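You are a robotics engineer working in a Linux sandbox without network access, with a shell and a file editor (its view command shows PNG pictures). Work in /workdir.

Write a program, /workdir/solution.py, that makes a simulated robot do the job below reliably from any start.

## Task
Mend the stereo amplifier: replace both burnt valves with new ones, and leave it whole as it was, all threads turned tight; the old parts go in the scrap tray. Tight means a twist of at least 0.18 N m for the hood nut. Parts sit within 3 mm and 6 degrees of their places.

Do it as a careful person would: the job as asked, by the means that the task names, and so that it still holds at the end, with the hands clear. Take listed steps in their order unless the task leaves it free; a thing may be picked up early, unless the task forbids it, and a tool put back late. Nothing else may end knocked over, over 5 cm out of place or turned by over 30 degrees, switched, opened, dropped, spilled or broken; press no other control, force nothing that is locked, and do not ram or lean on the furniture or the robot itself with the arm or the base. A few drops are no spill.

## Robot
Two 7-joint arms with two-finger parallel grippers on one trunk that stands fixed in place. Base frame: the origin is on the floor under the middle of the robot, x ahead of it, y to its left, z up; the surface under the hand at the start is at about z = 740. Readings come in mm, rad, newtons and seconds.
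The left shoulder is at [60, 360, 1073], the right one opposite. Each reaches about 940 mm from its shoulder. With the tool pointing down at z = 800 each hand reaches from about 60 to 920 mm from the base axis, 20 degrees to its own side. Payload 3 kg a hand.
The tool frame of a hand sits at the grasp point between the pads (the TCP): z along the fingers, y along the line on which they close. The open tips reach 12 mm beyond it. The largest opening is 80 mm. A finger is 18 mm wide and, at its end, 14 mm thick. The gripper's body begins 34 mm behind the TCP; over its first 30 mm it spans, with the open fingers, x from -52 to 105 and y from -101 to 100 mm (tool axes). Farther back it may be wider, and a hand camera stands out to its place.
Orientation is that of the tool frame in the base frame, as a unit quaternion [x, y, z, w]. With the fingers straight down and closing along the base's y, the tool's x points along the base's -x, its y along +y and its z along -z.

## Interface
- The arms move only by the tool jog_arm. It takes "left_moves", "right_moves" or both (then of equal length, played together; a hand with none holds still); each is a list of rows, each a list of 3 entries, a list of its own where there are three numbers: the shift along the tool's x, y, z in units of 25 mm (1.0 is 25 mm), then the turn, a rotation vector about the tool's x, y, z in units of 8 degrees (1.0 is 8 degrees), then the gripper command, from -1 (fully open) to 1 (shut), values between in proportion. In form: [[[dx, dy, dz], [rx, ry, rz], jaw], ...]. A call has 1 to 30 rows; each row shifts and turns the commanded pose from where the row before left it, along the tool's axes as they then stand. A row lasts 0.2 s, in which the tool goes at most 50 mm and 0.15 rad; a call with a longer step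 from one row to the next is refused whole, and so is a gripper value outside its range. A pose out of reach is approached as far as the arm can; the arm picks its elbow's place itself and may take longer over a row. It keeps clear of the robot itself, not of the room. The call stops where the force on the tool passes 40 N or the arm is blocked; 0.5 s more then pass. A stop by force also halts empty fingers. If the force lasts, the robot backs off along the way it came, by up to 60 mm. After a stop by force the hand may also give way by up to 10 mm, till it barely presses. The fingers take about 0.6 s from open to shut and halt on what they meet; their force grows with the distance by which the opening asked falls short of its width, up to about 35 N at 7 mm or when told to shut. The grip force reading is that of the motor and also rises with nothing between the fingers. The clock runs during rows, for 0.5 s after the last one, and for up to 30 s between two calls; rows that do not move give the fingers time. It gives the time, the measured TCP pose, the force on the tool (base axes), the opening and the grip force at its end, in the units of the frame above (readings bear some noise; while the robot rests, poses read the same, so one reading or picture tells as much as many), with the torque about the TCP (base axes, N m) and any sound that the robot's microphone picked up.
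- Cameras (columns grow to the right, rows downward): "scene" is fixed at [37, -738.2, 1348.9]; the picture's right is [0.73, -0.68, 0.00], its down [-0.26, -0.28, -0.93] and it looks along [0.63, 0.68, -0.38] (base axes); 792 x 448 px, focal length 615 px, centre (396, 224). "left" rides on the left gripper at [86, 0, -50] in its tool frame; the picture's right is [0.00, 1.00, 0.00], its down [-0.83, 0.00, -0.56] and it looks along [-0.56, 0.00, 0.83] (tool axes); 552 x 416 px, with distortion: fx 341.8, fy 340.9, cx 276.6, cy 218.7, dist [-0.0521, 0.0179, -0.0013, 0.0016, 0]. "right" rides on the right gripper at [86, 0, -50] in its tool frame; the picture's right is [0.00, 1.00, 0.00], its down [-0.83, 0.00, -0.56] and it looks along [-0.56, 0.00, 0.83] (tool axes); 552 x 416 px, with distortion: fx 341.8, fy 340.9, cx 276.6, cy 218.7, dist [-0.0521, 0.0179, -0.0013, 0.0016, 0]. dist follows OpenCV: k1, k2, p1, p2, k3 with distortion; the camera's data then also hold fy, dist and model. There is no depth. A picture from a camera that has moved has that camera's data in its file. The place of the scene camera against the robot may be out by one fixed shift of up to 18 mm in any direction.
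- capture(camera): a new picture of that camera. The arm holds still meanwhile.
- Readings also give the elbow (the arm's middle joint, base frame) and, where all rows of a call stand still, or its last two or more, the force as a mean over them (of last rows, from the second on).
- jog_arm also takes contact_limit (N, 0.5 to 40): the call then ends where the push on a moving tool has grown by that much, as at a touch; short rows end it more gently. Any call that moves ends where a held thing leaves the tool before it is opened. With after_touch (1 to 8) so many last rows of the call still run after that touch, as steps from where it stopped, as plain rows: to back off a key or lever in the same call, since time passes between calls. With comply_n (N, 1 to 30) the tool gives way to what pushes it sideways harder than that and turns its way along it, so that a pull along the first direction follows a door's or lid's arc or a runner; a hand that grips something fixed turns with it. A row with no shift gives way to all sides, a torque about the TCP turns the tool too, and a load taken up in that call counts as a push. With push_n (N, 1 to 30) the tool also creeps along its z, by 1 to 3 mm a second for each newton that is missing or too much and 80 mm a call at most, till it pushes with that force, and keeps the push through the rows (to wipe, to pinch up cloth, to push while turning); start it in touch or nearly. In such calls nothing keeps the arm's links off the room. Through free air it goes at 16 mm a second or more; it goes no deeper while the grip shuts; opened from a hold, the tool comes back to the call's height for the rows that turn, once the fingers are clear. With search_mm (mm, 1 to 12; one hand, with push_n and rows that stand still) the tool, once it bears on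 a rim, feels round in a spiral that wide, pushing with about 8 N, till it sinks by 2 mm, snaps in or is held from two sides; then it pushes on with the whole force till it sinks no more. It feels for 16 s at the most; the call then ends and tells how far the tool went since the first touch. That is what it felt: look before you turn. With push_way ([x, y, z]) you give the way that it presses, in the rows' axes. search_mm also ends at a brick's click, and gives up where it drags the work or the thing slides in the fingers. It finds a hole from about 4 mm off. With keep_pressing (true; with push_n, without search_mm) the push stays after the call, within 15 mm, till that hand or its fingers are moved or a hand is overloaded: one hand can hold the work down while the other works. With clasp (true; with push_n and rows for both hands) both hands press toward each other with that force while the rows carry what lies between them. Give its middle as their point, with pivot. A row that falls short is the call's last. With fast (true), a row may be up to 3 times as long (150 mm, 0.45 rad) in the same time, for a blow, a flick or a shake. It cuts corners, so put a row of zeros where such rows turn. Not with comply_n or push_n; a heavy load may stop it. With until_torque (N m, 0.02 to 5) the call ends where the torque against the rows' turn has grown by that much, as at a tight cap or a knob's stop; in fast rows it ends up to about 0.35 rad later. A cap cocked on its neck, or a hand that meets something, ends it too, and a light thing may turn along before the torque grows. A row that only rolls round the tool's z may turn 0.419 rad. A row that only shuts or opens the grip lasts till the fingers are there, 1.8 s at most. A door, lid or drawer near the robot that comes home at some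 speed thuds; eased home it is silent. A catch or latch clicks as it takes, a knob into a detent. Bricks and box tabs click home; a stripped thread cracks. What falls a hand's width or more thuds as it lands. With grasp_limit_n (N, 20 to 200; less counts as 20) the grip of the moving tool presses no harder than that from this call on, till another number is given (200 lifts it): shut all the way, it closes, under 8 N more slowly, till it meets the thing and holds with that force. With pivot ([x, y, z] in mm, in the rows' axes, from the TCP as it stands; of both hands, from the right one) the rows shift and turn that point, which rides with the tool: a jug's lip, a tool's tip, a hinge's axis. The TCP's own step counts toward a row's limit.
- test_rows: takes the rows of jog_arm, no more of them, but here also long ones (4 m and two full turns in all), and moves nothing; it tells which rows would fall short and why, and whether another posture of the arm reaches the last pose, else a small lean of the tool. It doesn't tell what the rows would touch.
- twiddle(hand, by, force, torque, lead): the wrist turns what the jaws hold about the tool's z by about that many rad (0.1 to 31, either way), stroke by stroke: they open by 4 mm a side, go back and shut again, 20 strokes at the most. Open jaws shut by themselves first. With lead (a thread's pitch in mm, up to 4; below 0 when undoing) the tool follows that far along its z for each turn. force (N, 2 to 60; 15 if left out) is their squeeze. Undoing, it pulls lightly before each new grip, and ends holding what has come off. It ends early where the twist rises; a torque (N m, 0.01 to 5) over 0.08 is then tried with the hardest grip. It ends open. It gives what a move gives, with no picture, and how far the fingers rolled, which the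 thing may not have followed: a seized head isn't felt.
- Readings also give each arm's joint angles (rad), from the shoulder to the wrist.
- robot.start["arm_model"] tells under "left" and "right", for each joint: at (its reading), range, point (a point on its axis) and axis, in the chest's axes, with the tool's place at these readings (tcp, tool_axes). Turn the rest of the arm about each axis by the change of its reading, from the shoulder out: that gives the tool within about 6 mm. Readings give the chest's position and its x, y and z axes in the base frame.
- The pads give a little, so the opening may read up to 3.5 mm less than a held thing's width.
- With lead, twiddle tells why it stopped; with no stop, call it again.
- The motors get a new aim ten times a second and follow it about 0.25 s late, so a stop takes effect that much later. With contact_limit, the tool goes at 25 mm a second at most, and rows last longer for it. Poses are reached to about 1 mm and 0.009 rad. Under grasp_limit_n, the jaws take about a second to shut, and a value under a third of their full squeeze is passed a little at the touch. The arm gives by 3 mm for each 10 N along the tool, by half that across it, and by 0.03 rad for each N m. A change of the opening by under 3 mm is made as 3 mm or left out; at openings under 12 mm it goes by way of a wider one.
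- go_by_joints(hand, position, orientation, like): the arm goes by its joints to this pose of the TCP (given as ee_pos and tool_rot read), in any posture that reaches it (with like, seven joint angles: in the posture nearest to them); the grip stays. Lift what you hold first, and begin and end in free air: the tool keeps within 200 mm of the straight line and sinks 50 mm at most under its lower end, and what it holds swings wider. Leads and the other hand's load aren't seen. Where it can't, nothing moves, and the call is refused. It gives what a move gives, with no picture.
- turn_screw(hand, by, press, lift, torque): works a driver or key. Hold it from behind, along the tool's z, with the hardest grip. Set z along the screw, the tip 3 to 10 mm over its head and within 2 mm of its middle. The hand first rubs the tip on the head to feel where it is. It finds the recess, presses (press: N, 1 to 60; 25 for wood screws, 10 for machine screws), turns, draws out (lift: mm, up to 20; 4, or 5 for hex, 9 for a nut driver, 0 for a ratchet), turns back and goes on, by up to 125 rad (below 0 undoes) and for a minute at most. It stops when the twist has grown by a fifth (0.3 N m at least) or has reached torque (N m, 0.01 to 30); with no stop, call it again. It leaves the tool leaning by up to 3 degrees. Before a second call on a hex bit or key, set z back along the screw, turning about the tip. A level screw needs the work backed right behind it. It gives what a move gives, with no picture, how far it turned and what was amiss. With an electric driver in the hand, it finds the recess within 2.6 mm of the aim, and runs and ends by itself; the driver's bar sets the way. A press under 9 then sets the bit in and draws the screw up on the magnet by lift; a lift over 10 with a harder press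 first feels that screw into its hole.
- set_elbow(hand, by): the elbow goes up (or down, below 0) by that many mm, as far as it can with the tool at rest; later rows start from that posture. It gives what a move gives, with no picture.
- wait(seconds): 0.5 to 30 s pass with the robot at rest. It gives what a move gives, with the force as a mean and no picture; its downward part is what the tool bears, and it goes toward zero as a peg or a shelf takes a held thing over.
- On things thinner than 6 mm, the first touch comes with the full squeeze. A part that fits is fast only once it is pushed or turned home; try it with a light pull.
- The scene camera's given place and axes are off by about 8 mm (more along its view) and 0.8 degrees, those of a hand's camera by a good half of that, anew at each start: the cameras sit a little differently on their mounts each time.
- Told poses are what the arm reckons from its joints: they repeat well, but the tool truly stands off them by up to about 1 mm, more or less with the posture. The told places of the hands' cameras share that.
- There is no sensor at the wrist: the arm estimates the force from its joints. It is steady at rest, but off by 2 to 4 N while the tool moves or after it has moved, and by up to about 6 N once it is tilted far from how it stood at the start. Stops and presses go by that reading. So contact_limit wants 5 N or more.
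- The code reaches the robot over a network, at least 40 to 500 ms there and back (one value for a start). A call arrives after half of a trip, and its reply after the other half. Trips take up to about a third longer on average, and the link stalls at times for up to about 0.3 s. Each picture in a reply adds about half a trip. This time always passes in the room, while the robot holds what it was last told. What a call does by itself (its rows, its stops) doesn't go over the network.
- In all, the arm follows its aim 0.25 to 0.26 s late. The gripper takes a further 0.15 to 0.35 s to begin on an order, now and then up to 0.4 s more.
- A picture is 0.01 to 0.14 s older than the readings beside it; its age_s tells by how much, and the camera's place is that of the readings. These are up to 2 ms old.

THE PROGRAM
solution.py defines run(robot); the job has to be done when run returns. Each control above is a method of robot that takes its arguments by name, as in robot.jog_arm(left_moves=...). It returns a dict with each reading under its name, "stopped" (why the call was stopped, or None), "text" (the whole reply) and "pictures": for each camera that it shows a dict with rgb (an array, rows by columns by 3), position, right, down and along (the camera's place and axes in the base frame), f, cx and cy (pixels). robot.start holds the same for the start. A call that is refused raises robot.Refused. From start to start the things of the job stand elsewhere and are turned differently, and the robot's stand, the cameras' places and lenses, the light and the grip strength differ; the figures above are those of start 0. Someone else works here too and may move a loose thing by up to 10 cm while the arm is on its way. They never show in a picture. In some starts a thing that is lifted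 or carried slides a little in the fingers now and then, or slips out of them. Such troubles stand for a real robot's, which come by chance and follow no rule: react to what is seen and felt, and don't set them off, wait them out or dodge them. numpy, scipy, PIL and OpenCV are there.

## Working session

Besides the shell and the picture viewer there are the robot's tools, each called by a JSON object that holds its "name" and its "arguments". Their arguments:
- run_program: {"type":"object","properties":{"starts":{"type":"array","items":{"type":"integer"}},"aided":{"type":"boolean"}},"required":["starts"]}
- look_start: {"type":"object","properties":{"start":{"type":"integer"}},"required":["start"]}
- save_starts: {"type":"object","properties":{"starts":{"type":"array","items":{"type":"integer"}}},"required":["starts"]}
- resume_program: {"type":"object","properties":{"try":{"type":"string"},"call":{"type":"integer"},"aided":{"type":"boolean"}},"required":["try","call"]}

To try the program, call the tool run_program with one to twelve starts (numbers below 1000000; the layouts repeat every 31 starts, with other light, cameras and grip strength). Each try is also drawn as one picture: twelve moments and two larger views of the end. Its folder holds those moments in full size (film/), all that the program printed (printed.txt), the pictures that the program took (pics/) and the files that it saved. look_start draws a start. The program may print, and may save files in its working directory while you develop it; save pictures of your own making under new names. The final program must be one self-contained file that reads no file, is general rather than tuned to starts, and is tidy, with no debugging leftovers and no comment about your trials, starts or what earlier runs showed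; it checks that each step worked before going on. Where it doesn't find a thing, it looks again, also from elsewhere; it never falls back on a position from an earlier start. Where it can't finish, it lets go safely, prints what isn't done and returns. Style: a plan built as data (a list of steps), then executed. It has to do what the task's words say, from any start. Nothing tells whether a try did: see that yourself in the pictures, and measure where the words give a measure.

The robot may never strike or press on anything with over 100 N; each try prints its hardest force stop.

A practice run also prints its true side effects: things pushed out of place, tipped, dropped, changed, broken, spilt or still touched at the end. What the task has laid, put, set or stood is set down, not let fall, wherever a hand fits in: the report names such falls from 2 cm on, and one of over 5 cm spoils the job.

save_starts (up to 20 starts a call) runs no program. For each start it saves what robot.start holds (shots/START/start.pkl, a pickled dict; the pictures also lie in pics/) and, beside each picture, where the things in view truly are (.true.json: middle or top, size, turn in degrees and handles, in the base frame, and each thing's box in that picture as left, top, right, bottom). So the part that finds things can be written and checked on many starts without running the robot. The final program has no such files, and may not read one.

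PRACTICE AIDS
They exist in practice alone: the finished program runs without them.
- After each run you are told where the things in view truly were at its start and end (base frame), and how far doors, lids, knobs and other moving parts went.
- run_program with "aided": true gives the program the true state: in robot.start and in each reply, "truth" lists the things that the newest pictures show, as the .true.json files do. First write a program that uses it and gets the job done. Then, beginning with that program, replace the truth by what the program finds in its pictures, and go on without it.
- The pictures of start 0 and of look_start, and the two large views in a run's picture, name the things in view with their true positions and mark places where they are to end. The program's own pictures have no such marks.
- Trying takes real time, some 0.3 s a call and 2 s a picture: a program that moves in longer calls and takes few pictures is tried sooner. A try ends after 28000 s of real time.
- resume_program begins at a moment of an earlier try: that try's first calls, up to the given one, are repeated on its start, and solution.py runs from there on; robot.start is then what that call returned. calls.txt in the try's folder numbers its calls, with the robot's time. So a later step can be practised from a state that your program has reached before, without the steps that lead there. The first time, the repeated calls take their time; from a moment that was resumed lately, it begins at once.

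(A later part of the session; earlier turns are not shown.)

```bash
cd /workdir && cat parts/10_geom.py parts/20_shapes.py parts/25_kinds.py
```

```text
from collections import namedtuple
from functools import cache, cached_property
from itertools import islice, product

import cv2
import numpy as np
from scipy.ndimage import maximum_filter1d, minimum_filter
from scipy.spatial.transform import Rotation


# ---------------------------------------------------------------- geometry

X, Y, Z = np.eye(3)
DOWN = np.diag([-1.0, 1.0, -1.0])          # fingers down, closing along y


def vec(*values):
    return np.array(values, float)


def unit(v):
    return v / np.linalg.norm(v, axis=-1, keepdims=True)


def turn(axis, degrees):
    return Rotation.from_rotvec(np.radians(degrees) * np.asarray(axis, float)).as_matrix()


def swing(a, b):
    """Rotation vector of the shortest turn from direction a to direction b."""
    axis = np.cross(a, b)
    size = np.linalg.norm(axis)
    return axis / size * np.arctan2(size, np.dot(a, b)) if size > 1e-9 else np.zeros(3)


class Pose:
    """A place p (mm) and axes R (columns)."""

    def __init__(self, p=(0, 0, 0), R=np.eye(3)):
        self.p, self.R = np.array(p, float), np.array(R, float)

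    def __matmul__(self, other):
        return Pose(self.p + self.R @ other.p, self.R @ other.R)

    def __call__(self, points):
        return np.asarray(points, float) @ self.R.T + self.p

    def inverse(self):
        R = np.linalg.inv(self.R)
        return Pose(-R @ self.p, R)

    def shifted(self, by):
        return Pose(self.p + by, self.R)

    def nudged(self, six):
        """Shifted (mm) and turned (degrees) along its own axes."""
        return self @ Pose(six[:3], cv2.Rodrigues(np.radians(six[3:6]))[0])

    @property
    def yaw(self):
        return np.degrees(np.arctan2(self.R[1, 0], self.R[0, 0]))

    @property
    def axis(self):
        return self.R[:, 2]


def apart(a, b):
    """How far two poses differ, in mm and in degrees."""
    return np.linalg.norm(a.p - b.p), np.degrees(Rotation.from_matrix(a.R.T @ b.R).magnitude())


def swung(pose, p, axis):
    """The pose brought to p, with its z swung the shortest way onto the axis."""
    return Pose(p, cv2.Rodrigues(swing(pose.axis, axis))[0] @ pose.R)


def roll_between(a, b):
    """The roll about the tool's z (rad) that is left when a's z has been swung onto b's."""
    rest = swung(a, a.p, b.axis).R.T @ b.R
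    return np.arctan2(rest[1, 0], rest[0, 0])


def sweep(a, b, step, roll=None, turn_step=0.14):
    """Poses on the straight way from a to b, b included; roll picks the way round."""
    tip = swing(a.axis, b.axis)
    roll = roll_between(a, b) if roll is None else roll
    count = max(1, int(np.ceil(max(np.linalg.norm(b.p - a.p) / step,
                                   np.hypot(np.linalg.norm(tip), roll) / turn_step))))
    return [Pose(a.p + t * (b.p - a.p), cv2.Rodrigues(t * tip)[0] @ a.R @ cv2.Rodrigues(t * roll * Z)[0])
            for t in np.arange(1, count + 1) / count]


class Chain:
    """Kinematics of one arm, for many poses at a time."""

    REST = vec(0, 0.2, 0, 1.9, 0, 1.1, 0)

    def __init__(self, model, chest):
        self.at, self.limits = np.array(model["at"]), np.array(model["range"])
        self.points, self.axes = chest(model["point"]), unit(np.array(model["axis"]) @ chest.R.T)
        self.tool = chest @ Pose(model["tcp"], Rotation.from_matrix(np.array(model["tool_axes"]).T).as_matrix())
        self.shoulder = self.points[0]
        self.neutral, self.play = self.limits[6].mean(), np.ptp(self.limits[6]) / 2       # of the last joint
        self.sense = np.sign(self.axes[6] @ self.tool.axis)      # of the last joint, per roll of the tool
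        self.inward = -np.sign(self.axes[5, 1] * self.shoulder[1])       # the forearm bulges on that side of the wrist
        self.cross = [np.cross(np.eye(3), a) for a in self.axes]

    def forward(self, q):
        R, t = np.tile(np.eye(3), (len(q), 1, 1)), np.zeros((len(q), 3))
        points, axes = [], []
        for point, axis, K, a in zip(self.points, self.axes, self.cross, (q - self.at).T):
            points.append(R @ point + t)
            axes.append(R @ axis)
            R = R @ (np.eye(3) + np.sin(a)[:, None, None] * K + (1 - np.cos(a))[:, None, None] * (K @ K))
            t = points[-1] - R @ point
        return R @ self.tool.p + t, R @ self.tool.R, np.stack(points, 1), np.stack(axes, 1)

    def solve(self, poses):
        """For each pose: joint angles, reachability with room to spare, and points in the middle of the links."""
        p, R = np.array([a.p for a in poses]), np.array([a.R for a in poses])
        rest = np.tile(self.REST, (len(p), 1))
        way = p - 200 * R[:, :, 2] - self.shoulder
        rest[:, 0] = 0.6 * np.arctan2(way[:, 1], way[:, 0]) * self.axes[0, 2]
        q = rest.copy()
        for i in range(30):
            here, axes_here, points, axes = self.forward(q)
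            roll = np.arctan2(np.sum(axes_here[:, :, 1] * R[:, :, 0], 1), np.sum(axes_here[:, :, 0] * R[:, :, 0], 1))
            error = np.hstack([(p - here) / 400, np.cross(axes_here[:, :, 2], R[:, :, 2])])
            J = np.concatenate([np.cross(axes, here[:, None] - points) / 400, axes], 2)[:, :6]
            J[:, :, 3:] -= np.sum(J[:, :, 3:] * axes_here[:, None, :, 2], 2, keepdims=True) * axes_here[:, None, :, 2]
            pull = (rest - q)[:, :6] * vec(0.3, 0, 0.3, 0, 0.1, 0) * (i < 24)
            error_left = error - np.einsum("nij,ni->nj", J, pull)
            push = np.linalg.solve(J.transpose(0, 2, 1) @ J + 2e-3 * np.eye(6), error_left[..., None])
            q[:, :6] = np.clip(q[:, :6] + np.clip((J @ push)[..., 0] + pull, -0.35, 0.35),
                               self.limits[:6, 0] + 0.08, self.limits[:6, 1] - 0.08)
            q[:, 3] = np.maximum(q[:, 3], 0.68)
            q[:, 6] += self.sense * roll
        q[:, 6] = (q[:, 6] - self.neutral + np.pi) % (2 * np.pi) - np.pi + self.neutral
        wrist, forearm, aside = points[:, 5], points[:, 3] - points[:, 5], self.inward * axes[:, 5]
        links = [points[:, 6] - 107 * R[:, :, 2], wrist + 75 * aside, wrist + 0.25 * forearm + 45 * aside]
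        links += [wrist + t * forearm for t in (0, 0.25, 0.5, 1)]
        return q, np.linalg.norm(error, axis=1) < 0.004, np.stack(links, 1)


# ---------------------------------------------------------------- shapes
# A kind of thing has solids (for clearance and for what hides what), edges and colour patches.

def block(x0, x1, y0, y1, z0, z1, corner=0):
    return [(x0 + x1) / 2, (y0 + y1) / 2, (z0 + z1) / 2, abs(x1 - x0) / 2, abs(y1 - y0) / 2, abs(z1 - z0) / 2, corner]


def rod(r, z0, z1, x=0, y=0):
    return block(x - r, x + r, y - r, y + r, z0, z1, r)


def skin(solid, spacing):
    """Points on the surface of a solid."""
    middle, half, corner = solid[:3], solid[3:6], solid[6]
    ticks = [np.linspace(-h, h, int(np.ceil(2 * h / spacing)) + 1) for h in half]
    points = np.stack(np.meshgrid(*ticks), -1).reshape(-1, 3)
    points = points[(abs(points) > half - 1e-6).any(1)]
    out = np.sign(points[:, :2]) * np.maximum(abs(points[:, :2]) - half[:2] + corner, 0)
    size = np.linalg.norm(out, axis=1, keepdims=True) + 1e-9
    points[:, :2] -= out * np.maximum(1 - corner / size, 0)
    return points + middle


def marks(points, tangents, face, other, radius=0):
    """Edge marks: place, direction, the normals of the two faces that meet there, and a flank's radius."""
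    return np.hstack([np.broadcast_to(a, points.shape) for a in (points, tangents, face, other)]
                     + [np.full((len(points), 1), radius)])


def line(a, b, spacing):
    a, b = vec(*a), vec(*b)
    count = max(1, round(np.linalg.norm(b - a) / spacing))
    return a + (np.arange(count)[:, None] + 0.5) / count * (b - a)


def circle(r, z, count, x=0, y=0, arc=360):
    angles = np.radians(((np.arange(count) + 0.5) / count - 0.5) * arc)
    return np.c_[x + r * np.cos(angles), y + r * np.sin(angles), np.full(count, z)]


def area(x0, x1, y0, y1, z, spacing):
    return np.vstack([line(p, (p[0], y1, z), spacing) for p in line((x0, y0, z), (x1, y0, z), spacing)])


def ridge(a, b, face, other=None, spacing=5):
    return marks(line(a, b, spacing), unit(vec(*b) - a), face, face if other is None else other)


def frame(x0, x1, y0, y1, z, spacing, inset=2, face=Z):
    """The four sides of a level rectangle."""
    return ([ridge((x, y0 + inset, z), (x, y1 - inset, z), face, side, spacing) for x, side in ((x0, -X), (x1, X))]
            + [ridge((x0 + inset, y, z), (x1 - inset, y, z), face, side, spacing) for y, side in ((y0, -Y), (y1, Y))])


def ring(r, z, face=Z, x=0, y=0, hole=False, count=20):
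    out = circle(1, 0, count)
    return marks(circle(r, z, count, x, y), np.cross(Z, out), face, face if hole else out)


def flanks(r, z0, z1, spacing=3):
    """The outline of a turned thing, whose x is taken toward the camera."""
    return [marks(line((0, s * r, z0), (0, s * r, z1), spacing), Z, X, X, r) for s in (1, -1)]


class Kind:
    def __init__(self, name, solids, edges=(), patches=(), turned=False):
        self.name, self.solids, self.turned = name, np.array(solids, float), turned
        self.edges, self.patches = np.vstack(edges) if edges else None, patches
        self.anchor = patches[0][2].mean(0) * (Z if turned else 1) if patches else np.zeros(3)
        self.low = (self.solids[:, :3] - self.solids[:, 3:6]).min(0)
        self.high = (self.solids[:, :3] + self.solids[:, 3:6]).max(0)

    @cached_property
    def skin(self):
        return np.vstack([skin(s, 4.7 if s[3:6].max() < 13 else 11) for s in self.solids])

    def distance(self, points):
        corner = self.solids[:, 6]
        q = abs(points[:, None] - self.solids[:, :3]) - self.solids[:, 3:6]
        x, y, z = q[..., 0] + corner, q[..., 1] + corner, q[..., 2]
        flat = np.hypot(np.maximum(x, 0), np.maximum(y, 0)) + np.minimum(np.maximum(x, y), 0) - corner
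        return (np.hypot(np.maximum(flat, 0), np.maximum(z, 0)) + np.minimum(np.maximum(flat, z), 0)).min(1)

    def pierced(self, starts, ends):
        """Which of the straight lines pass through one of the solids."""
        way = ends - starts + 1e-9
        sides = [(self.solids[:, :3] + s * (self.solids[:, 3:6] - 0.3) - starts[:, None]) / way[:, None] for s in (-1, 1)]
        enter, leave = np.maximum(np.minimum(*sides).max(2), 0), np.minimum(np.maximum(*sides).min(2), 1)
        ray, box = np.nonzero(enter < leave)
        shares = np.linspace(enter[ray, box], leave[ray, box], 7)[1:-1, :, None]
        inside = self.distance((starts[ray] + shares * way[ray]).reshape(-1, 3)) < -0.3
        return np.isin(np.arange(len(starts)), ray[inside.reshape(5, -1).any(0)])


class Thing:
    def __init__(self, kind, pose=None):
        self.kind, self.pose, self.known = kind, pose, pose is not None

    def off(self, goal):
        """How far it is from the goal, in mm and in degrees."""
        return apart(self.pose, swung(self.pose, goal.p, goal.axis) if self.kind.turned else goal)


def gap(points, things, most=30.0):
    """Distance of each point from the nearest of the things, up to the most that matters."""
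    gaps = np.full(points.shape[:-1], most)
    for thing in things:
        local = (points - thing.pose.p) @ thing.pose.R
        near = ((local > thing.kind.low - most) & (local < thing.kind.high + most)).all(-1)
        gaps[near] = np.minimum(gaps[near], thing.kind.distance(local[near]))
    return gaps


def placed(points, poses):
    """The points as each of the poses carries them."""
    return np.array([a.p for a in poses])[:, None] + points @ np.array([a.R.T for a in poses])


def tops(points, things):
    """The free level surfaces of upright things, over and under the points."""
    heights = {t.pose.p[2] + solid[2] + solid[5] for t in things for solid in t.kind.solids}
    spots = np.vstack([points * (1, 1, 0) + height * Z for height in heights])
    return spots[(gap(spots - Z, things, 1.0) < 0) & (gap(spots + 2 * Z, things, 1.0) > 0)]


@cache
def gripper(opening):
    half = opening / 2
    fingers = [block(-x, x, s * (half + y0), s * (half + y1), z0, z1) for s in (1, -1)
               for x, y0, y1, z0, z1 in ((6.5, 0, 14, 9, 12), (9, 0, 14, -8, 9), (9, 5, 20, -15, -8), (9, 9, 26, -34, -15))]
    body = [block(-21, 21, -101, 101, -48, -34, 8), block(-30, 30, -101, 101, -108, -48, 20),
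            block(-52, -28, -16, 16, -80, -47), block(73, 108, -14, 14, -86, -50), block(30, 73, -6, 6, -99, -72),
            rod(46, -165, -108), block(-30, 30, 0, 88, -145, -108, 25)]
    edges = [ridge((xa, s * (half + ya), za), (xb, s * (half + yb), zb), X, spacing=1.2) for s in (1, -1)
             for (xa, ya, za), (xb, yb, zb) in (((9, 9.3, -5), (9, 9.3, 8)), ((9, 14.2, -4), (9, 14.2, 8)),
                                                ((6.1, 3, 11.8), (6.1, 12, 11.8)), ((7, 7.9, -6.1), (-6, 7.9, -6.1)),
                                                ((-9, 1, -5.4), (-9, 7, -5.4)))]
    return Kind("gripper", fingers + body, edges)


def valve(name, *patches):
    out = circle(1, 0, 3, arc=100) @ turn(Y, 90).T
    tip = marks(3.7 * out - 40.3 * Z, np.cross(X, out), X, X)
    edges = (flanks(16, -29, -11) + flanks(3.85, -40, -31) + flanks(14.3, -7, 29, 6)
             + [ring(15.9, -30, -Z), ring(15.6, -10, Z), tip])
    return Kind(name, [rod(4, -44, -30), rod(16, -30, -10), rod(14, -10, 38), rod(9, 38, 44)], edges,
                [*patches, ("dark", 0.25, line((2, 0, -43), (2, 0, -35), 3), None)], turned=True)


def front(r, *heights):
    """Points on the side of a turned thing that faces the camera."""
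    return np.vstack([circle(r, z, 4, arc=130) for z in heights])


def beside(r, z0, z1):
    return np.vstack([line((0, s * r, z0), (0, s * r, z1), 6) for s in (1, -1)])


NEW = valve("new valve", ("cream", 1, front(16, -26, -20, -14), X),
            ("cream", -0.6, np.vstack([beside(21, -28, -12), front(14, 0)]), None))
BURNT = valve("burnt valve", ("soot", 1, front(14, -4, 6, 16, 26), X), ("soot", -0.6, beside(20, -6, 30), None),
              ("brown", 0.6, front(16, -25, -15), X), ("pale", 0.4, circle(6, 41, 5), None))
NUT = Kind("nut", [rod(13.3, -3, 8), rod(9, -8, -3)],
           flanks(13, -2, 7) + flanks(9, -7.5, -3.5, 2)
           + [ring(13.1, 8), ring(13.1, -3, -Z), ring(9, -8, -Z), ring(3, 8, hole=True), ring(2.9, -8, -Z, hole=True)],
           [("brass", 1, np.vstack([circle(8, 8, 8), circle(6, -8, 8), circle(13, 2, 4, arc=120)]), None),
            ("brass", -0.7, circle(21, 0, 2), None)], turned=True)
HOOD = Kind("hood", [block(-22, 22, -66, 66, -3, 0), block(-22, -19, -66, 66, -21, 0), block(19, 22, -66, 66, -21, 0)],
            frame(-22, 22, -66, 66, 0, 4) + [ring(r, 0, y=y, hole=True) for r, y in ((14.15, -42), (3.5, 0), (14.15, 42))]
            + [ridge((s * 22, -64, -21), (s * 22, 64, -21), s * X, -Z, 6) for s in (1, -1)],
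            [("steel", 1, np.vstack([area(-20, 20, y, y + 8, 0, 8) for y in (-65, -25, 17, 57)]), None)])
AMP = Kind("amplifier",
           [block(-50, 120, -130, 130, 0, 48), block(-64, -50, -90, 2, 12, 36), rod(5.5, 48, 122), rod(3, 122, 138),
            rod(18, 48, 56, y=-42), rod(18, 48, 56, y=42), rod(15, 48, 101, 87, -4),
            block(57, 113, 38, 112, 48, 111), block(59, 111, -105, -46, 48, 99)],
           frame(-50.2, 119.5, -129.3, 129.3, 47.7, 8, 8) + frame(72, 98, 38.5, 112, 111.3, 8)
           + frame(72, 98, -104.7, -46, 98.7, 8)
           + [ring(r, 56, y=y, hole=r < 5) for r in (18, 4.35) for y in (-42, 42)]
           + [ring(13, 100.3, x=87, y=-4), ring(5.5, 122, count=10)],
           [("green", 1, np.vstack([area(-48, -25, -125, 125, 48, 22)] + [area(-25, 55, s * 75, s * 125, 48, 22) for s in (1, -1)]
                                   + [area(25, 55, -75, 75, 48, 22)]), Z),
            ("green", -1, np.vstack(frame(-70, 140, -150, 150, 35, 30))[:, :3], None),
            ("green", -0.5, np.vstack([area(66, 104, 45, 105, 100, 15), area(66, 104, -100, -50, 90, 15)]), None),
            ("green", -0.3, area(-20, 20, -64, 64, 125, 15), None)])
TRAY = Kind("tray", [block(-60, 60, -75, 75, 0, 4)] + [block(s * 57, s * 60, -75, 75, 0, 35) for s in (1, -1)]
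            + [block(-60, 60, s * 72, s * 75, 0, 35) for s in (1, -1)], frame(-57, 57, -72, 72, 35.2, 6, 10),
            [("red", 1, area(-60, 60, -75, 75, 25, 20), Z), ("red", -1, np.vstack(frame(-72, 72, -87, 87, 20, 20))[:, :3], None)])
HOLDER = Kind("holder", [block(-24, 24, -50, 50, 0, 20)],
              frame(-24, 24, -50, 50, 20, 5) + [ring(4.3, 20, y=y, hole=True, count=10) for y in (-28, 28)],
              [("wood", 1, area(-24, 24, -50, 50, 20, 14), Z),
               ("wood", -1, np.vstack(frame(-34, 34, -60, 60, 12, 15))[:, :3], None)])
BENCH = Kind("bench", [block(-150, 150, -400, 400, -8, 0), block(-207, 595, -480, 530, -60, -8)],
             frame(-150, 150, -400, 400, 0, 15),
             [("grey", 1, np.vstack(frame(-135, 135, -385, 385, 0, 40))[:, :3], Z),
              ("wood", 1, np.vstack(frame(-168, 168, -418, 418, -8, 40))[:, :3], Z)])
SIDE_WALL = Kind("wall", [block(-65, 650, 526, 600, -8, 1200)])             # these two in the bench's frame
BACK = Kind("back of the bench", [block(370, 650, -480, 530, -8, 330)])
IDLE_ARM = Kind("idle arm", [block(-120, 120, -120, 120, -420, 20, 60)])
```

```bash
cd /workdir && cat parts/30_vision.py parts/40_hand.py
```

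```text
# ---------------------------------------------------------------- seeing

CAMERA = Pose((86.3, 0, -50.45), turn(Y, -34.25) @ turn(Z, 90))     # a hand's camera in the tool's frame

GREY = vec(0.09, -0.05, 4.82)                 # the mat's usual colour: log red/green, log blue/green, log green
COLOURS = {"grey": ((-0.04, -0.05, -0.7), (0.05, 0.04, 0.4)), "green": ((-0.5, -0.22, -1.5), (-0.08, -0.03, 0.5)),
           "red": ((0.45, -0.25, -2.0), (2.0, 0.05, 0.5)), "wood": ((0.1, -0.5, -0.6), (0.33, -0.27, 0.8)),
           "brass": ((-0.15, -1.3, -1.5), (0.55, -0.53, 1.0)), "cream": ((-0.06, -0.26, -0.3), (0.11, -0.12, 1.0)),
           "brown": ((0.27, -0.27, -2.0), (0.62, -0.07, -0.3)), "dark": ((-0.06, -0.25, -3.0), (0.15, 0.08, -0.3)),
           "soot": ((0.05, -0.23, -3.0), (0.4, -0.04, -0.7)), "pale": ((-0.08, -0.1, -0.4), (0.2, 0.04, 1.0)),
           "steel": ((-0.1, -0.14, -1.2), (0.12, 0.05, 1.0))}


class View:
    """One picture, undistorted, with the place of its camera."""

    def __init__(self, picture, mount=Pose(), opening=None, slack=np.zeros(3)):
        self.told = Pose(picture["position"], np.transpose([picture["right"], picture["down"], picture["along"]]))
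        self.mount, self.slack, self.maps = mount, slack, {}
        self.focal = vec(picture["f"], picture.get("fy", picture["f"]))
        self.centre = vec(picture["cx"], picture["cy"])
        matrix = np.array([[self.focal[0], 0, self.centre[0]], [0, self.focal[1], self.centre[1]], [0, 0, 1]])
        rgb = cv2.undistort(np.float32(picture["rgb"]), matrix, np.array(picture.get("dist", np.zeros(5))))
        self.image = np.log(rgb + 20)
        self.size = vec(*rgb.shape[1::-1])
        self.fingers = None if opening is None else gripper(round(opening, 1))

    @property
    def camera(self):
        return (self.told @ self.mount).shifted(self.slack)

    @property
    def tool(self):
        return (self.told @ CAMERA.inverse()).shifted(self.slack)

    def project(self, points):
        """Pixels of the points, whether they lie in the picture, and the points in the camera's frame."""
        local = self.camera.inverse()(points)
        pixels = local[..., :2] / np.maximum(local[..., 2:], 1) * self.focal + self.centre
        return pixels, (local[..., 2] > 20) & ((pixels > 4) & (pixels < self.size - 5)).all(-1), local

    def across(self, local, tangents):
        """Unit normals, in the picture, of edges through these points of the camera's frame."""
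        normal = np.cross(local, tangents @ self.camera.R)[..., :2]
        return normal / (np.linalg.norm(normal, axis=-1, keepdims=True) + 1e-9)

    def colours(self):
        r, g, b = cv2.split(cv2.GaussianBlur(self.image, None, 1.0))
        return cv2.merge([r - g, b - g, g])

    def layer(self, what, blur):
        """A map of how well each pixel matches a colour or, for None, of the edges' doubled direction."""
        if (what, blur) not in self.maps:
            if what:
                low, high = np.float32(COLOURS[what] + GREY)
                colours = self.colours()
                off = (colours - np.clip(colours, low, high)) / np.float32((0.025, 0.03, 0.12))
                values = np.exp(-0.5 * np.sum(off ** 2, 2))
            else:
                dy, dx = np.gradient(cv2.GaussianBlur(self.image, None, 0.5 + 0.3 * blur), axis=(0, 1))
                xx, yy, xy = np.sum(dx * dx, 2), np.sum(dy * dy, 2), np.sum(dx * dy, 2)
                values = cv2.merge([xx - yy, 2 * xy]) / (xx + yy + (0.09 / (1 + blur)) ** 2)[..., None]
            self.maps[what, blur] = cv2.GaussianBlur(values, None, 0.7 * blur)
        return self.maps[what, blur]

    def read(self, what, blur, pixels):
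        column, row = np.moveaxis(np.clip(pixels + 0.5, 0, self.size - 1).astype(int), -1, 0)
        return self.layer(what, blur)[row, column]

    def hidden(self, points, things):
        """Which of the points lie behind one of the things, or behind the fingers."""
        things = things + [Thing(self.fingers, self.tool)] if self.fingers else things
        way = unit(self.camera.p - points)
        rays = np.stack([points + 2.5 * way, self.camera.p - 50 * way])
        return np.any([np.zeros(len(points))] + [t.kind.pierced(*t.pose.inverse()(rays)) for t in things], 0)

    def steps(self, pixels, normals, reach):
        """Where the picture changes along each normal: offsets in pixels, and strengths from 0 to 1."""
        offsets = np.arange(-reach - 1.5, reach + 1.6, 0.5)
        spots = pixels[:, None] + offsets[:, None] * normals[:, None]
        profile = sum(cv2.remap(self.image, np.float32(spots + k * normals[:, None, ::-1] * (1, -1)), None,
                                cv2.INTER_LINEAR, borderMode=cv2.BORDER_REPLICATE) for k in (-1, 0, 1)) / 3
        slope = np.linalg.norm(profile[:, 4:] - profile[:, :-4], axis=2)
        before, here, after = slope[:, :-2], slope[:, 1:-1], slope[:, 2:]
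        fraction = 0.5 * (before - after) / np.minimum(before - 2 * here + after, -1e-6)
        peak = (here > before) & (here >= after)
        return offsets[3:-3] + 0.5 * fraction * peak, peak * here ** 3 / (here ** 3 + 0.16 ** 3)


def facing(p, R, camera):
    """Axes of turned things, rolled about their z till their x points toward the camera."""
    z = R[..., 2]
    y = unit(np.cross(z, camera - p) + 1e-9)
    return np.stack([np.cross(y, z), y, z], -1)


def outline(thing, view, others):
    """The thing's edge marks that the view can show: places and directions."""
    edges, pose, camera = thing.kind.edges, thing.pose, view.camera.p
    if thing.kind.turned:
        pose = Pose(pose.p, facing(pose.p, pose.R, camera))
    eye, points = pose.inverse()(camera), edges[:, :3].copy()
    if thing.kind.turned:
        lean = np.minimum(edges[:, 12] / eye[0], 1)
        points += np.c_[edges[:, 12] * lean, points[:, 1] * (np.sqrt(1 - lean ** 2) - 1), 0 * lean]
    sight = unit(eye - points)
    seen = np.maximum(np.sum(sight * edges[:, 6:9], 1), np.sum(sight * edges[:, 9:12], 1)) > 0.1
    points, tangents = pose(points), edges[:, 3:6] @ pose.R.T
    seen &= view.project(points)[1]
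    if others is not None:
        seen[seen] = ~view.hidden(points[seen], others)
    return points[seen], tangents[seen]


def fit(views, groups, others=(), reach=8, mount=None, slack=0.01):
    """Moves groups of things till their edges lie on those of the pictures.

    A group is its things, a frame, and how far it may shift (mm) and turn (degrees) in that frame.
    With mount, the camera's seat on the hand is fitted too; slack is how far each view's place may be out.
    Gives for each group the share of its marks that found an edge, and their number."""
    spread = np.concatenate([s for _, _, s in groups] + [np.zeros(6) if mount is None else mount]
                            + [np.full(3 * len(views), slack)]) + 1e-4
    total, seat = np.zeros(len(spread)), 6 * len(groups)
    everything = list(others) + [t for things, _, _ in groups for t in things]
    frames = [pose for _, pose, _ in groups]
    for width in np.r_[np.geomspace(reach, 2, 5), 2]:
        found = []
        for v, view in enumerate(views):
            parts = [(g, outline(t, view, everything)) for g, group in enumerate(groups) for t in group[0]]
            if mount is not None:
                parts.append((-1, outline(Thing(view.fingers, view.tool), view, None)))
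            for g, (points, tangents) in (part for part in parts if len(part[1][0])):
                pixels, _, local = view.project(points)
                normals = view.across(local, tangents)
                flat = normals * view.focal / local[:, 2:]
                pull = np.c_[flat, -np.sum(flat * local[:, :2], 1) / local[:, 2]] @ view.camera.R.T
                J = np.zeros((len(points), len(spread)))
                bodies = [(seat, view.camera, -1)] + ([(6 * g, frames[g], 1)] if g >= 0 else [])
                for column, pose, sign in bodies:
                    J[:, column:column + 6] = sign * np.c_[pull @ pose.R, np.radians(np.cross(points - pose.p, pull) @ pose.R)]
                J[:, seat + 6 + 3 * v:seat + 9 + 3 * v] = -pull * (g >= 0)
                play = np.maximum(0.4 * view.focal[0] / local[:, 2:], 1.2)         # pixels that a mark may be off
                found.append((J, *view.steps(pixels, normals, np.ceil(1.5 * width)), play, np.full(len(J), g)))
        if not found:
            return [(0.0, 0)] * (len(groups) + (mount is not None))
        J, offsets, strengths, play, owners = map(np.concatenate, zip(*found))
        change = np.zeros(len(spread))
        for blur in width * vec(0.6, 0.5, 0.4, 0.35):
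            likely = strengths * np.exp(-0.5 * ((offsets - (J @ change)[:, None]) / blur) ** 2)
            weight = likely.sum(1) / (likely.sum(1) + 0.25) / (0.4 + 0.4 * blur) ** 2
            target = (likely * offsets).sum(1) / (likely.sum(1) + 1e-9)
            change = np.linalg.solve(J.T @ (weight[:, None] * J) + np.diag(spread ** -2.0),
                                     J.T @ (weight * target) - total / spread ** 2)
        total += change
        for g, (things, _, _) in enumerate(groups):
            shift = frames[g].nudged(change[6 * g:]) @ frames[g].inverse()
            frames[g] = shift @ frames[g]
            for thing in things:
                thing.pose = shift @ thing.pose
        for v, view in enumerate(views):
            view.mount, view.slack = view.mount.nudged(change[seat:]), view.slack + change[seat + 6 + 3 * v:][:3]
    support = (strengths * (abs(offsets - (J @ change)[:, None]) < play)).max(1)
    return [(support[owners == g].sum() / max(np.sum(owners == g), 1), np.sum(owners == g))
            for g in list(range(len(groups))) + [-1] * (mount is not None)]


def rate(kind, p, R, views, blur, most=70):
    """For many poses of a kind: how well its edges, and how well its colours, agree with the pictures."""
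    edges = kind.edges[::len(kind.edges) // most + 1]
    sums = np.zeros((1 + len(kind.patches), 2, len(p)))
    for view in views:
        axes = facing(p, R, view.camera.p) if kind.turned else R
        eye, across = np.einsum("nij,ni->nj", axes, view.camera.p - p), axes.transpose(0, 2, 1)
        pixels, seen, local = view.project(p[:, None] + edges[:, :3] @ across)
        seen &= np.maximum(*(eye @ n.T - np.sum(n * edges[:, :3], 1) for n in (edges[:, 6:9], edges[:, 9:12]))) > 0
        x, y = np.moveaxis(view.across(local, edges[:, 3:6] @ across), -1, 0)
        grain = view.read(None, blur, pixels)
        sums[0] += np.sum(seen * (grain[..., 0] * (x * x - y * y) + grain[..., 1] * 2 * x * y), 1), seen.sum(1)
        for total, (colour, _, points, normal) in zip(sums[1:], kind.patches):
            pixels, seen, _ = view.project(p[:, None] + points @ across)
            if normal is not None:
                seen &= eye @ normal[:, None] > points @ normal
            total += np.sum(seen * view.read(colour, blur, pixels), 1), seen.sum(1)
    fewest = 0.5 * vec(len(edges), *(len(patch[2]) for patch in kind.patches))
    means = sums[:, 0] / np.maximum(sums[:, 1], fewest[:, None])
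    weights = vec(*(patch[1] for patch in kind.patches))
    return means[0], weights @ means[1:] / max(np.maximum(weights, 0).sum(), 1)


def hone(kind, views, p, R, jitter, axes=np.eye(3), count=1):
    """Breeds the best of the given poses, shaken along the axes by less and less; gives the winners."""
    chance = np.random.default_rng(0)
    ends = np.array([kind.low, kind.high]) * (Z if kind.turned else 1)
    cell = np.ptp(kind.edges[:, :3], axis=0).max() / 6
    for blur, keep, scale in ((4, 120, 1.0), (3, 50, 0.7), (2, 24, 0.4), (1.5, 12, 0.2), (1, count, 0)):
        score = np.concatenate([sum(rate(kind, p[i:i + 3000], R[i:i + 3000], views, blur))
                                for i in range(0, len(p), 3000)])
        spans = (p[:, None] + ends @ R.transpose(0, 2, 1)).reshape(-1, 6)
        best = []
        while len(best) < keep and score.max() > -9:
            best.append(score.argmax())
            score[np.linalg.norm(spans - spans[best[-1]], axis=1) < cell * (1.3 - scale * 0.6)] = -9
        if not scale:
            return [Pose(p[i], R[i]) for i in best]
        brood = 3000 // len(best)
        p, R = np.repeat(p[best], brood, 0), np.repeat(R[best], brood, 0)
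        noise = chance.normal(size=(len(p), 6)) * jitter * scale * (np.arange(len(p)) % brood > 0)[:, None]
        twist = Rotation.from_rotvec(np.radians(noise[:, 3:] @ axes.T)).as_matrix()
        p, R = p + noise[:, :3] @ axes.T + (R - twist @ R) @ kind.anchor, twist @ R


def search(kind, views, spots, attitudes, jitter, count=1):
    """The likeliest poses of a kind whose first colour patch lies at one of the spots, best first."""
    looks = [(view.read(kind.patches[0][0], 3, pixels), seen)
             for view in views for pixels, seen, _ in [view.project(spots)]]
    match = sum(value * seen for value, seen in looks) / np.maximum(sum(seen for _, seen in looks), 1)
    spots = np.random.default_rng(0).permutation(spots[match > 0.25])[:60000 // len(attitudes)]
    if not len(spots):
        return []
    R = np.tile(attitudes, (len(spots), 1, 1))
    return hone(kind, views, np.repeat(spots, len(attitudes), 0) - R @ kind.anchor, R, jitter, count=count)


def seat(views):
    """A first guess of how the camera sits on its hand, from where the fingers show."""
    best = np.zeros(3)
    for step, count, blur in ((2.0, 8, 4), (0.7, 4, 2)):
        shifts = best + step * np.mgrid[(slice(-count, count + 1),) * 3].reshape(3, -1).T
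        score = sum(rate(v.fingers, v.tool.p - shifts @ v.told.R.T, np.tile(v.tool.R, (len(shifts), 1, 1)), [v], blur)[0]
                    for v in views)
        best = shifts[score.argmax()]
    return Pose(best)


# ---------------------------------------------------------------- hands

PITCH = 1.0                                   # mm, of the hood nut's thread


class Trouble(Exception):
    """A step went otherwise than meant."""


class Hand:
    def __init__(self, robot, name):
        self.robot, self.name, start = robot, name, robot.start
        self.chain = Chain(start["arm_model"][name], Pose(start["chest position"], np.transpose(start["chest axes"])))
        self.berth = Pose((330, 480 * np.sign(self.chain.shoulder[1]), 1230), DOWN)
        self.bias = np.zeros(3)                  # makes the told places of this hand's camera agree with the other's
        self.offset = np.zeros(3)                # makes the tool's readings agree with its camera's places
        self.load = self.hold = None             # the held thing, and the grasp that holds it
        self.snags = []                          # poses that the hand could not get to
        self.note(start)
        self.aim, self.opening, self.parked, self.calibrated = self.pose, 80, False, False
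        self.mount = seat([View(start["pictures"][name], opening=self.width)])

    def note(self, reply):
        """Takes in the readings of a reply; gives the reason why its call was stopped."""
        self.reply, stopped = reply, reply.get("stopped") or ""
        self.pose = Pose(self.offset + reply[self.name + "_ee_pos"],
                         Rotation.from_quat(reply[self.name + "_tool_rot"]).as_matrix())
        self.width, self.joints = reply[self.name + "_width"], np.array(reply[self.name + "_joint angles"])
        if self.load:
            self.load.pose = self.pose @ self.hold.tool.inverse()
            if "left the tool" in stopped or self.width < self.hold.width - 8:
                thing, self.load, self.aim = self.load, None, self.pose
                thing.known = False
                raise Trouble(f"the {thing.kind.name} slipped out of the fingers")
        return stopped

    def rows(self, poses):
        steps = [a.inverse() @ b for a, b in zip([self.aim] + poses, poses)]
        return {self.name + "_moves": [[list(s.p / 25), list(np.degrees(Rotation.from_matrix(s.R).as_rotvec()) / 8),
                                        float(1 - self.opening / 40)] for s in steps]}

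    def follow(self, poses, **options):
        """Jogs through the poses; gives the reason if the arm was stopped or fell short."""
        self.parked = False
        for part in (poses[n:n + 30] for n in range(0, len(poses), 30)):
            stopped = self.note(self.robot.jog_arm(**self.rows(part), **options))
            shift, twist = apart(part[-1], self.pose)
            self.aim = self.pose if stopped or shift > 1.5 or twist > 0.8 else part[-1]
            if stopped or "push_n" not in options and (shift > 8 or twist > 4):
                if "blocked" in stopped or not stopped:
                    self.snags.append(poses[-1])
                return stopped or "the arm fell short"
        return ""

    def reaches(self, poses):
        """Asks the robot whether its arm would follow these poses."""
        few = poses[::-1][::len(poses) // 30 + 1][::-1]
        return "every row is in reach" in self.robot.test_rows(**self.rows(few))["text"]

    def move(self, goal, step, **options):
        return self.follow(sweep(self.aim, goal, step), **options)

    def grip(self, opening):
        self.opening = opening
        self.follow([self.aim])

    def let_go(self, opening):
        self.load = None
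        self.grip(opening)

    def press(self, force, search):
        """Presses straight down, feeling round for the hole."""
        self.follow([self.aim] * 5, push_n=force, search_mm=search, push_way=list(-self.aim.R[2]))
        self.aim = self.pose

    def twiddle(self, nut, by, **options):
        """Turns the nut down its thread (up, below 0) and notes how far it went; gives the reason for a stop."""
        self.load = None
        stopped = self.note(self.robot.twiddle(hand=self.name, by=by, force=25, lead=PITCH * np.sign(by), **options))
        self.aim, self.opening = self.pose, 0 if self.width < 30 else min(self.width, 80)
        nut.pose = nut.pose.shifted(-self.reply.get("fingers rolled", 0) / (2 * np.pi) * PITCH * Z)
        return stopped

    def look(self):
        self.follow([self.aim] * 3)
        picture = self.robot.capture(camera=self.name)["pictures"][self.name]
        view = View(picture, self.mount, self.width, self.bias)
        self.correct(view.tool.p - self.pose.p)
        return view

    def correct(self, by):
        self.offset, self.aim = self.offset + by, self.aim.shifted(by)
        self.note(self.reply)

    def postures(self, poses, things):
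        """For each pose: the joint angles, and how far the middle of the links stays from the things (0: no reach)."""
        q, reached, links = self.chain.solve(poses)
        return q, reached * gap(links, things, 100.0).min(1)

    def ease(self, poses, things):
        """For each pose, the cost of the arm's posture there; infinite if out of reach or too near the things."""
        q, room = self.postures(poses, things)
        wound = abs(q[:, 6] - self.chain.neutral) / self.chain.play
        cost = (4 * np.maximum(0.45 - q[:, 5], 0) * (0.5 + abs(q[:, 4])) + 3 * np.maximum(1.0 - q[:, 3], 0)
                + 0.3 * q[:, 4] ** 2 + 0.1 * wound ** 2 + 9 * np.maximum(wound - 0.75, 0) + (100 - room) / 15)
        for snag in self.snags:
            cost += [4 * (np.linalg.norm(a(Z * -150) - snag(Z * -150)) < 50) for a in poses]
        return np.where((room > 76) & (wound < 0.9), cost, np.inf)

    def route(self, stops, things):
        """Straight legs through the stops, each rolled the way round that the last joint allows; or None."""
        poses, wound = [], self.joints[6] - self.chain.neutral
        for a, b in (leg for leg in zip(stops, stops[1:]) if max(apart(*leg)) > 0.01 or len(stops) == 2):
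            short = roll_between(a, b)
            for roll in (short, short - np.sign(short) * 2 * np.pi):
                leg = sweep(a, b, 30, roll)
                q, room = self.postures([a] + leg, things)
                q[:, 6] = np.unwrap(np.r_[wound, q[:, 6] - self.chain.neutral])[1:]
                if (room[1:].min() > 68 and abs(np.diff(q, axis=0)).max() < 0.6
                        and abs(q[:, 6]).max() < max(0.95 * self.chain.play, abs(q[0, 6]) + 0.1)):
                    break
            else:
                return None
            poses, wound = poses + leg + [b] * int(apart(a, b)[0] > 45), q[-1, 6]
        return poses
```

```bash
cd /workdir && cat parts/45_plan.py
```

```text
# ---------------------------------------------------------------- planning grips

Grasp = namedtuple("Grasp", "tool width cost")             # tool: its pose in the thing's frame
Stance = namedtuple("Stance", "cost goal grasp tool")      # the thing's pose, and the tool's that holds it there
Plan = namedtuple("Plan", "cost hand pick place")
USUAL, FIRM, MAKESHIFT = range(3)                          # ranks of grasps
MAT_HEIGHT = 748
STAND_OFF = 55                                             # mm from which a hand comes in along its fingers
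OUTPOSTS = vec((108, 0, -50), (-52, 0, -47), *product((-21, 21), (-93, 93), [-34]))        # corners of the gripper's body
LIFT = 44                                                  # mm at which things are carried: just over the tray's rim


def bulk(opening, load):
    """Points on the gripper and on its load, which is given in the tool's frame."""
    return np.vstack([gripper(round(opening)).skin] + ([load.pose(load.kind.skin)] if load else []))


def clearance(poses, things, opening, load=None, most=6.0):
    """For each pose, the least gap between the things and the gripper with its load."""
    points = bulk(opening, load)
    margin = 3.0 * (points[:, 2] < -34.5)                  # the body's points lie farther apart than the fingers'
    gaps = (gap(placed(points[::17], poses), things, most + 3) - margin[::17]).min(1)
    free = np.flatnonzero(gaps > -3)
    for part in (free[n:n + 100] for n in range(0, len(free), 100)):
        gaps[part] = (gap(placed(points, [poses[i] for i in part]), things, most + 3) - margin).min(1)
    return gaps


def detours(start, goal, centre):
    """Lists of stops from start to goal: straight, then ever higher, drawn in toward the centre, and upright."""
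    yield [start, goal]
    for upright, inward, height in product((False, True), (0, 0.5, 1), (120, 170, 220, 280, 340)):
        up, over = (a.shifted(max(MAT_HEIGHT + height - a.p[2], 0) * (Z + inward * unit((centre - a.p) * (1, 1, 0))))
                    for a in (start, goal))
        yield [start, up, *[swung(a, a.p, -Z) for a in (up, over) if upright], over, goal]


def lowest(spots, shapes, things):
    """For each spot and each shape (points about the spot): how low the spot may be, with the shape clear of things."""
    def cells(points):
        return tuple(np.moveaxis(np.clip(points[..., :2] / 4 + 400, 0, 799).astype(int), -1, 0))

    skyline, points = np.zeros((800, 800)), np.vstack([t.pose(t.kind.skin) for t in things])
    np.maximum.at(skyline, cells(points), points[:, 2] + 14)
    skyline = cv2.dilate(skyline, cv2.getStructuringElement(cv2.MORPH_ELLIPSE, (7, 7)))
    return np.stack([(skyline[cells(spots[..., None, :] + shape)] - shape[:, 2]).max(-1) for shape in shapes], -1)


def cheapest_path(tolls, first, last):
    """The cells of a grid, from neighbour to neighbour, whose tolls sum to the least."""
    costs = np.full(tolls.shape, np.inf)
    costs[last] = 0
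    for _ in range(2 * sum(tolls.shape)):
        costs = np.minimum(costs, minimum_filter(costs, 3) + tolls)
    path, cells = [first], np.moveaxis(np.indices(tolls.shape), 0, -1)
    while path[-1] != last:
        near = tuple(slice(max(n - 1, 0), n + 2) for n in path[-1])
        path.append(tuple(cells[near].reshape(-1, tolls.ndim)[costs[near].argmin()]))
    return path


def lowered(hand, poses, load, things, hazard):
    """Stops for the move that the poses make, on the way that keeps the load low and the hazard small."""
    start, goal, points = poses[0], poses[-1], bulk(hand.width, load)
    turns = np.array([a.R for a, b in zip(poses, poses[1:]) if apart(a, b)[1] > 0.01] + [goal.R])
    aside = np.arange(-112, 113, 14)[:, None]
    spots = np.linspace(start.p, goal.p, 2 + int(apart(start, goal)[0] / 26))[:, None]
    spots = spots + aside * unit(np.cross(Z, goal.p - start.p) + 1e-6 * X)
    heights = np.maximum(lowest(spots, [points @ R.T for R in turns], things), min(start.p[2], goal.p[2]))

    def pose(cell, height):
        return Pose((*spots[cell[:2]][:2], height), turns[cell[2]])

    strain = hand.ease([pose(*item) for item in np.ndenumerate(heights)], things).reshape(heights.shape)
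    tolls = (((heights - MAT_HEIGHT) / 70) ** 2 + hazard(spots[:, :, None] + turns @ load.pose.p)
             + abs(aside) / 250 + np.minimum(strain, 20))
    path = cheapest_path(tolls, (0, len(aside) // 2, 0), (len(spots) - 1, len(aside) // 2, len(turns) - 1))
    z = maximum_filter1d([start.p[2], *(heights[cell] for cell in path), goal.p[2]], 3)[1:-1]
    z = np.minimum(np.maximum.accumulate(z), np.maximum.accumulate(z[::-1])[::-1])             # up once, down once
    return [start, *map(pose, path, z), goal]


@cache
def grasps(kind, worst):
    """The ways to hold a kind of thing. A lean above zero puts the camera on the side of its foot."""
    if kind is HOOD:
        ways = [(side, lean, (0, y, -7), 0, 44, abs(y) / 15 + abs(lean) / 20, y == lean == 0, abs(y) < 30)
                for side in (90, -90) for lean in (-40, -20, 0, 20, 40) for y in (-48, -24, 0, 24, 48)]
    elif kind is NUT:
        ways = [(0, lean, (0, 0, 0), back, 26, (lean != 0) + abs(back - 7.5) / 3, lean == 0 and back == 7.5, False)
                for lean in (-160, -135, -90, -45, -20, 0, 20, 45, 90, 135, 160, 180) for back in (4, 7.5, 11)]
    else:
        ways = [(0, lean, (0, 0, z), back, width, cost + back ** 2 / 45 + 1.5 * (abs(lean) < 20),
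                 (lean, z, back) == (45, 14, 7), -20 < lean < 70 and z > 0 and back < 8)
                for lean in (-120, -105, -90, -75, -60, -15, 0, 15, 30, 45, 55, 65, 75, 90, 105, 120, 135)
                for z, width, cost in ((-20, 32, 0.3), (6, 28, 0), (14, 28, 0.15), (22, 28, 0.5), (30, 28, 1.2))
                for back in (0, 4, 7, 10, 13, 16, 18)]
    found = [Grasp(Pose(p, turn(Z, side) @ turn(Y, -lean) @ DOWN) @ Pose((0, 0, -back)), width, cost)
             for side, lean, p, back, width, cost, usual, firm in ways if (usual, usual or firm, True)[worst]]
    return [g for g in found if clearance([g.tool], [Thing(kind, Pose())], g.width + 3)[0] > 0.8]


def sift(hand, poses, things):
    """The cost of the arm's posture at each pose; infinite where the gripper plainly runs into something."""
    costs = np.where(gap(placed(gripper(30).skin[::11], poses), things, 1.0).min(1) > 0, 0, np.inf)
    free = np.flatnonzero(costs == 0)
    if len(free):
        costs[free] = hand.ease([poses[i] for i in free], things)
    return costs


def crowding(hand, poses, widths, things):
    """The cost of coming in to each pose along the fingers and of leaving it straight up; infinite if blocked."""
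    sight = gap(placed(line(CAMERA.p, 0.2 * CAMERA.p, 6), poses), things, 13.0).min(1)
    costs = 0.2 * (13 - sight)                             # for what stands between the camera and the fingers
    for back, up in ((0, 0), (20, 0), (STAND_OFF, 0), (0, STAND_OFF)):
        for width in set(widths[np.isfinite(costs)]):
            free = np.flatnonzero(np.isfinite(costs) & (widths == width))
            moved = [poses[i].shifted(up * Z - back * poses[i].axis) for i in free]
            gaps = clearance(moved, things, width + 5)
            costs[free] += np.where(gaps > 0.3, 0.2 * np.maximum(4 - gaps, 0) ** 2 * (back + up == 0), np.inf)
            if back + up == STAND_OFF:
                costs[free] += 0.2 * hand.ease(moved, things)
    return costs


def stances(hand, kind, goals, ways, things, limit=25):
    """Yields, cheapest first, how the hand can hold a thing at the goals (pose, cost), once per goal and grasp."""
    if not goals or not ways:
        return
    p, R = np.array([a.p for a, _ in goals]), np.array([a.R for a, _ in goals])
    if kind.turned:
        R = facing(p, R, p + vec(1, 0, 1000))
    R = R[:, None] @ np.array([turn(Z, a) for a in np.arange(0, 360, 7.5 if kind.turned else 360)])
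    ups = np.einsum("isk,jkl->isjl", R[:, :, 2], np.array([g.tool.R for g in ways]))       # z in the tool's axes
    heights = p[:, 2, None, None] + R[:, :, 2] @ np.array([g.tool.p for g in ways]).T
    _, side, ahead = np.moveaxis(ups, -1, 0)
    fits = (ahead < -0.2) & (abs(side) < 0.5)
    fits[fits] = heights[fits] + (ups[fits] @ OUTPOSTS.T).min(1) > MAT_HEIGHT - 6
    goal, spin, way = np.nonzero(fits)
    costs = (vec(*(cost for _, cost in goals))[goal] + vec(*(g.cost for g in ways))[way]
             + 4 * abs(side[fits]) + 1.5 * (1 + ahead[fits]) ** 2)
    widths, stage = vec(*(g.width for g in ways))[way], np.zeros(len(costs), int)
    while len(costs) and costs.min() < limit:
        first = costs.argmin()
        batch = np.flatnonzero((stage == stage[first]) & (costs < limit))
        batch = batch[np.argsort(costs[batch], kind="stable")][:(1000, 60, 1)[stage[first]]]
        poses = [Pose(p[goal[k]], R[goal[k], spin[k]]) @ ways[way[k]].tool for k in batch]
        if stage[first] == 2:
            yield Stance(costs[first], goals[goal[first]][0], ways[way[first]], poses[0])
            costs[(goal == goal[first]) & (way == way[first])] = np.inf
        else:
            costs[batch] += crowding(hand, poses, widths[batch], things) if stage[first] else sift(hand, poses, things)
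            stage[batch] += 1


def plan_move(hand, thing, goals, ways, things, limit=25):
    """The cheapest way for the hand to take the thing and bring it to one of the goals; or None."""
    picks = {s.grasp.tool: s for s in islice(stances(hand, thing.kind, [(thing.pose, 0)], ways, things, limit), 40)}
    ways = [s.grasp._replace(cost=s.cost) for s in picks.values()]
    for place in stances(hand, thing.kind, goals, ways, things, limit):
        return Plan(place.cost, hand, picks[place.grasp.tool], place)
    return None


def plan_halts(hand, kind, halts, goals, things):
    """Those halts (pose, cost) from which the usual grip brings a thing on to a goal, with the whole cost of that."""
    ways = [s.grasp._replace(cost=s.cost) for s in islice(stances(hand, kind, goals, grasps(kind, USUAL), things), 2)]
    return [(s.goal, s.cost) for s in islice(stances(hand, kind, halts, ways, things), 40)]


def at_rest(thing, grounds, eye):
    """Yields poses in which a valve or the nut would rest on the grounds, and look from the eye much as it does."""
    level, sight = unit(thing.pose.axis * (1, 1, 0) + 1e-9), unit(thing.pose.p - eye)
    ways = [(Z, 8), (-Z, 8), (level, 13)] if thing.kind is NUT else [(Z, 30), (unit(level - 0.035 * Z), 15.5)]
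    for (axis, height), floor in product(ways, tops(thing.pose.p[None], grounds)[:, 2]):
        depth = (floor + height - thing.pose.p[2]) / min(sight[2], -0.1)
        if abs(depth) < 18 and axis @ thing.pose.axis > (0.85 if thing.kind is NUT else 0.94):
            yield swung(thing.pose, thing.pose.p + depth * sight, axis)


def borne(thing, things):
    """Whether the things bear it as it stands, without its being sunk in them."""
    points = thing.pose(thing.kind.skin)
    gaps = gap(points, things, 5.0)
    feet = (points - thing.pose.p)[gaps < 3.5]
    return len(feet) > 0 and (feet @ circle(1, 0, 8).T).max(0).min() > -8 and np.mean(gaps < -4) < 0.1


def free_places(thing, bench, things, tilt):
    """Poses (with costs) in which to let go of the thing on the mat, so tilted; the roomy and near ones cheapest."""
    kind = thing.kind
    attitudes = [turn(Z, bench.pose.yaw + a) @ turn(X, tilt) for a in range(0, 360, 20 if tilt else 45)]
    attitudes = attitudes[:1] if kind.turned and not tilt else attitudes
    spots = bench.pose(area(-128, 128, -376, 376, -np.min(kind.skin @ attitudes[0][2]), 16))
    poses = [Pose(p, R) for p in spots for R in attitudes]
    points = placed(kind.skin[::len(kind.skin) // 25], poses)
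    room = gap(points, [t for t in things if t is not bench], 60.0).min(1)
    room = np.minimum(room, 10 + (BENCH.high - abs(bench.pose.inverse()(points)))[..., :2].min((1, 2)))
    costs = (60 - room) ** 2 / 800 + vec(*(np.linalg.norm((a.p - thing.pose.p)[:2]) for a in poses)) / 400
    for valve in (t for t in things if t.kind is NEW and not tilt):        # leave room for handling the valves
        costs += vec(*(max(1 - np.linalg.norm(a.p - valve.pose.p) / 300, 0) for a in poses))
    return [(poses[i], costs[i]) for i in np.flatnonzero(room > 17)]


def toppled(pose, tilt):
    """A lying valve raised about its spigot's tip, till its axis is that many degrees from upright."""
    tip = pose((0, 0, NEW.low[2])) - 12 * Z * min((92 - tilt) / 20, 1)
    axis = unit(pose.axis * (1, 1, 0)) * np.sin(np.radians(tilt)) + Z * np.cos(np.radians(tilt))
    return swung(pose, tip - axis * NEW.low[2], axis)


def tray_places(tray, things):
    """Poses (with costs) in which to let go of a valve in the tray: flat if the hand fits in, and to one side."""
    poses = [tray.pose @ Pose((x, y, 20), turn(Z, a) @ turn(Y, 92))
             for x in range(-36, 37, 12) for y in range(-48, 49, 12) for a in range(0, 360, 90)]
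    walls = gap(placed(BURNT.skin, [a.shifted(12 * Z) for a in poses]), [tray], 8.0).min(1)
    others = gap(placed(BURNT.skin, poses), [t for t in things if t.kind is BURNT], 20.0).min(1)
    aside = vec(*(np.linalg.norm(np.cross(a.p - tray.pose.p, a.axis)[2]) for a in poses))
    costs = np.where(others > 2, (20 - others) / 20, 4 - others / 4) + (8 - walls) / 8 + (48 - aside) / 40
    return [(toppled(poses[i], tilt), costs[i] + (92 - tilt) / 15)
            for i in np.flatnonzero(walls > 5) for tilt in (92, 78, 64, 50)]
```

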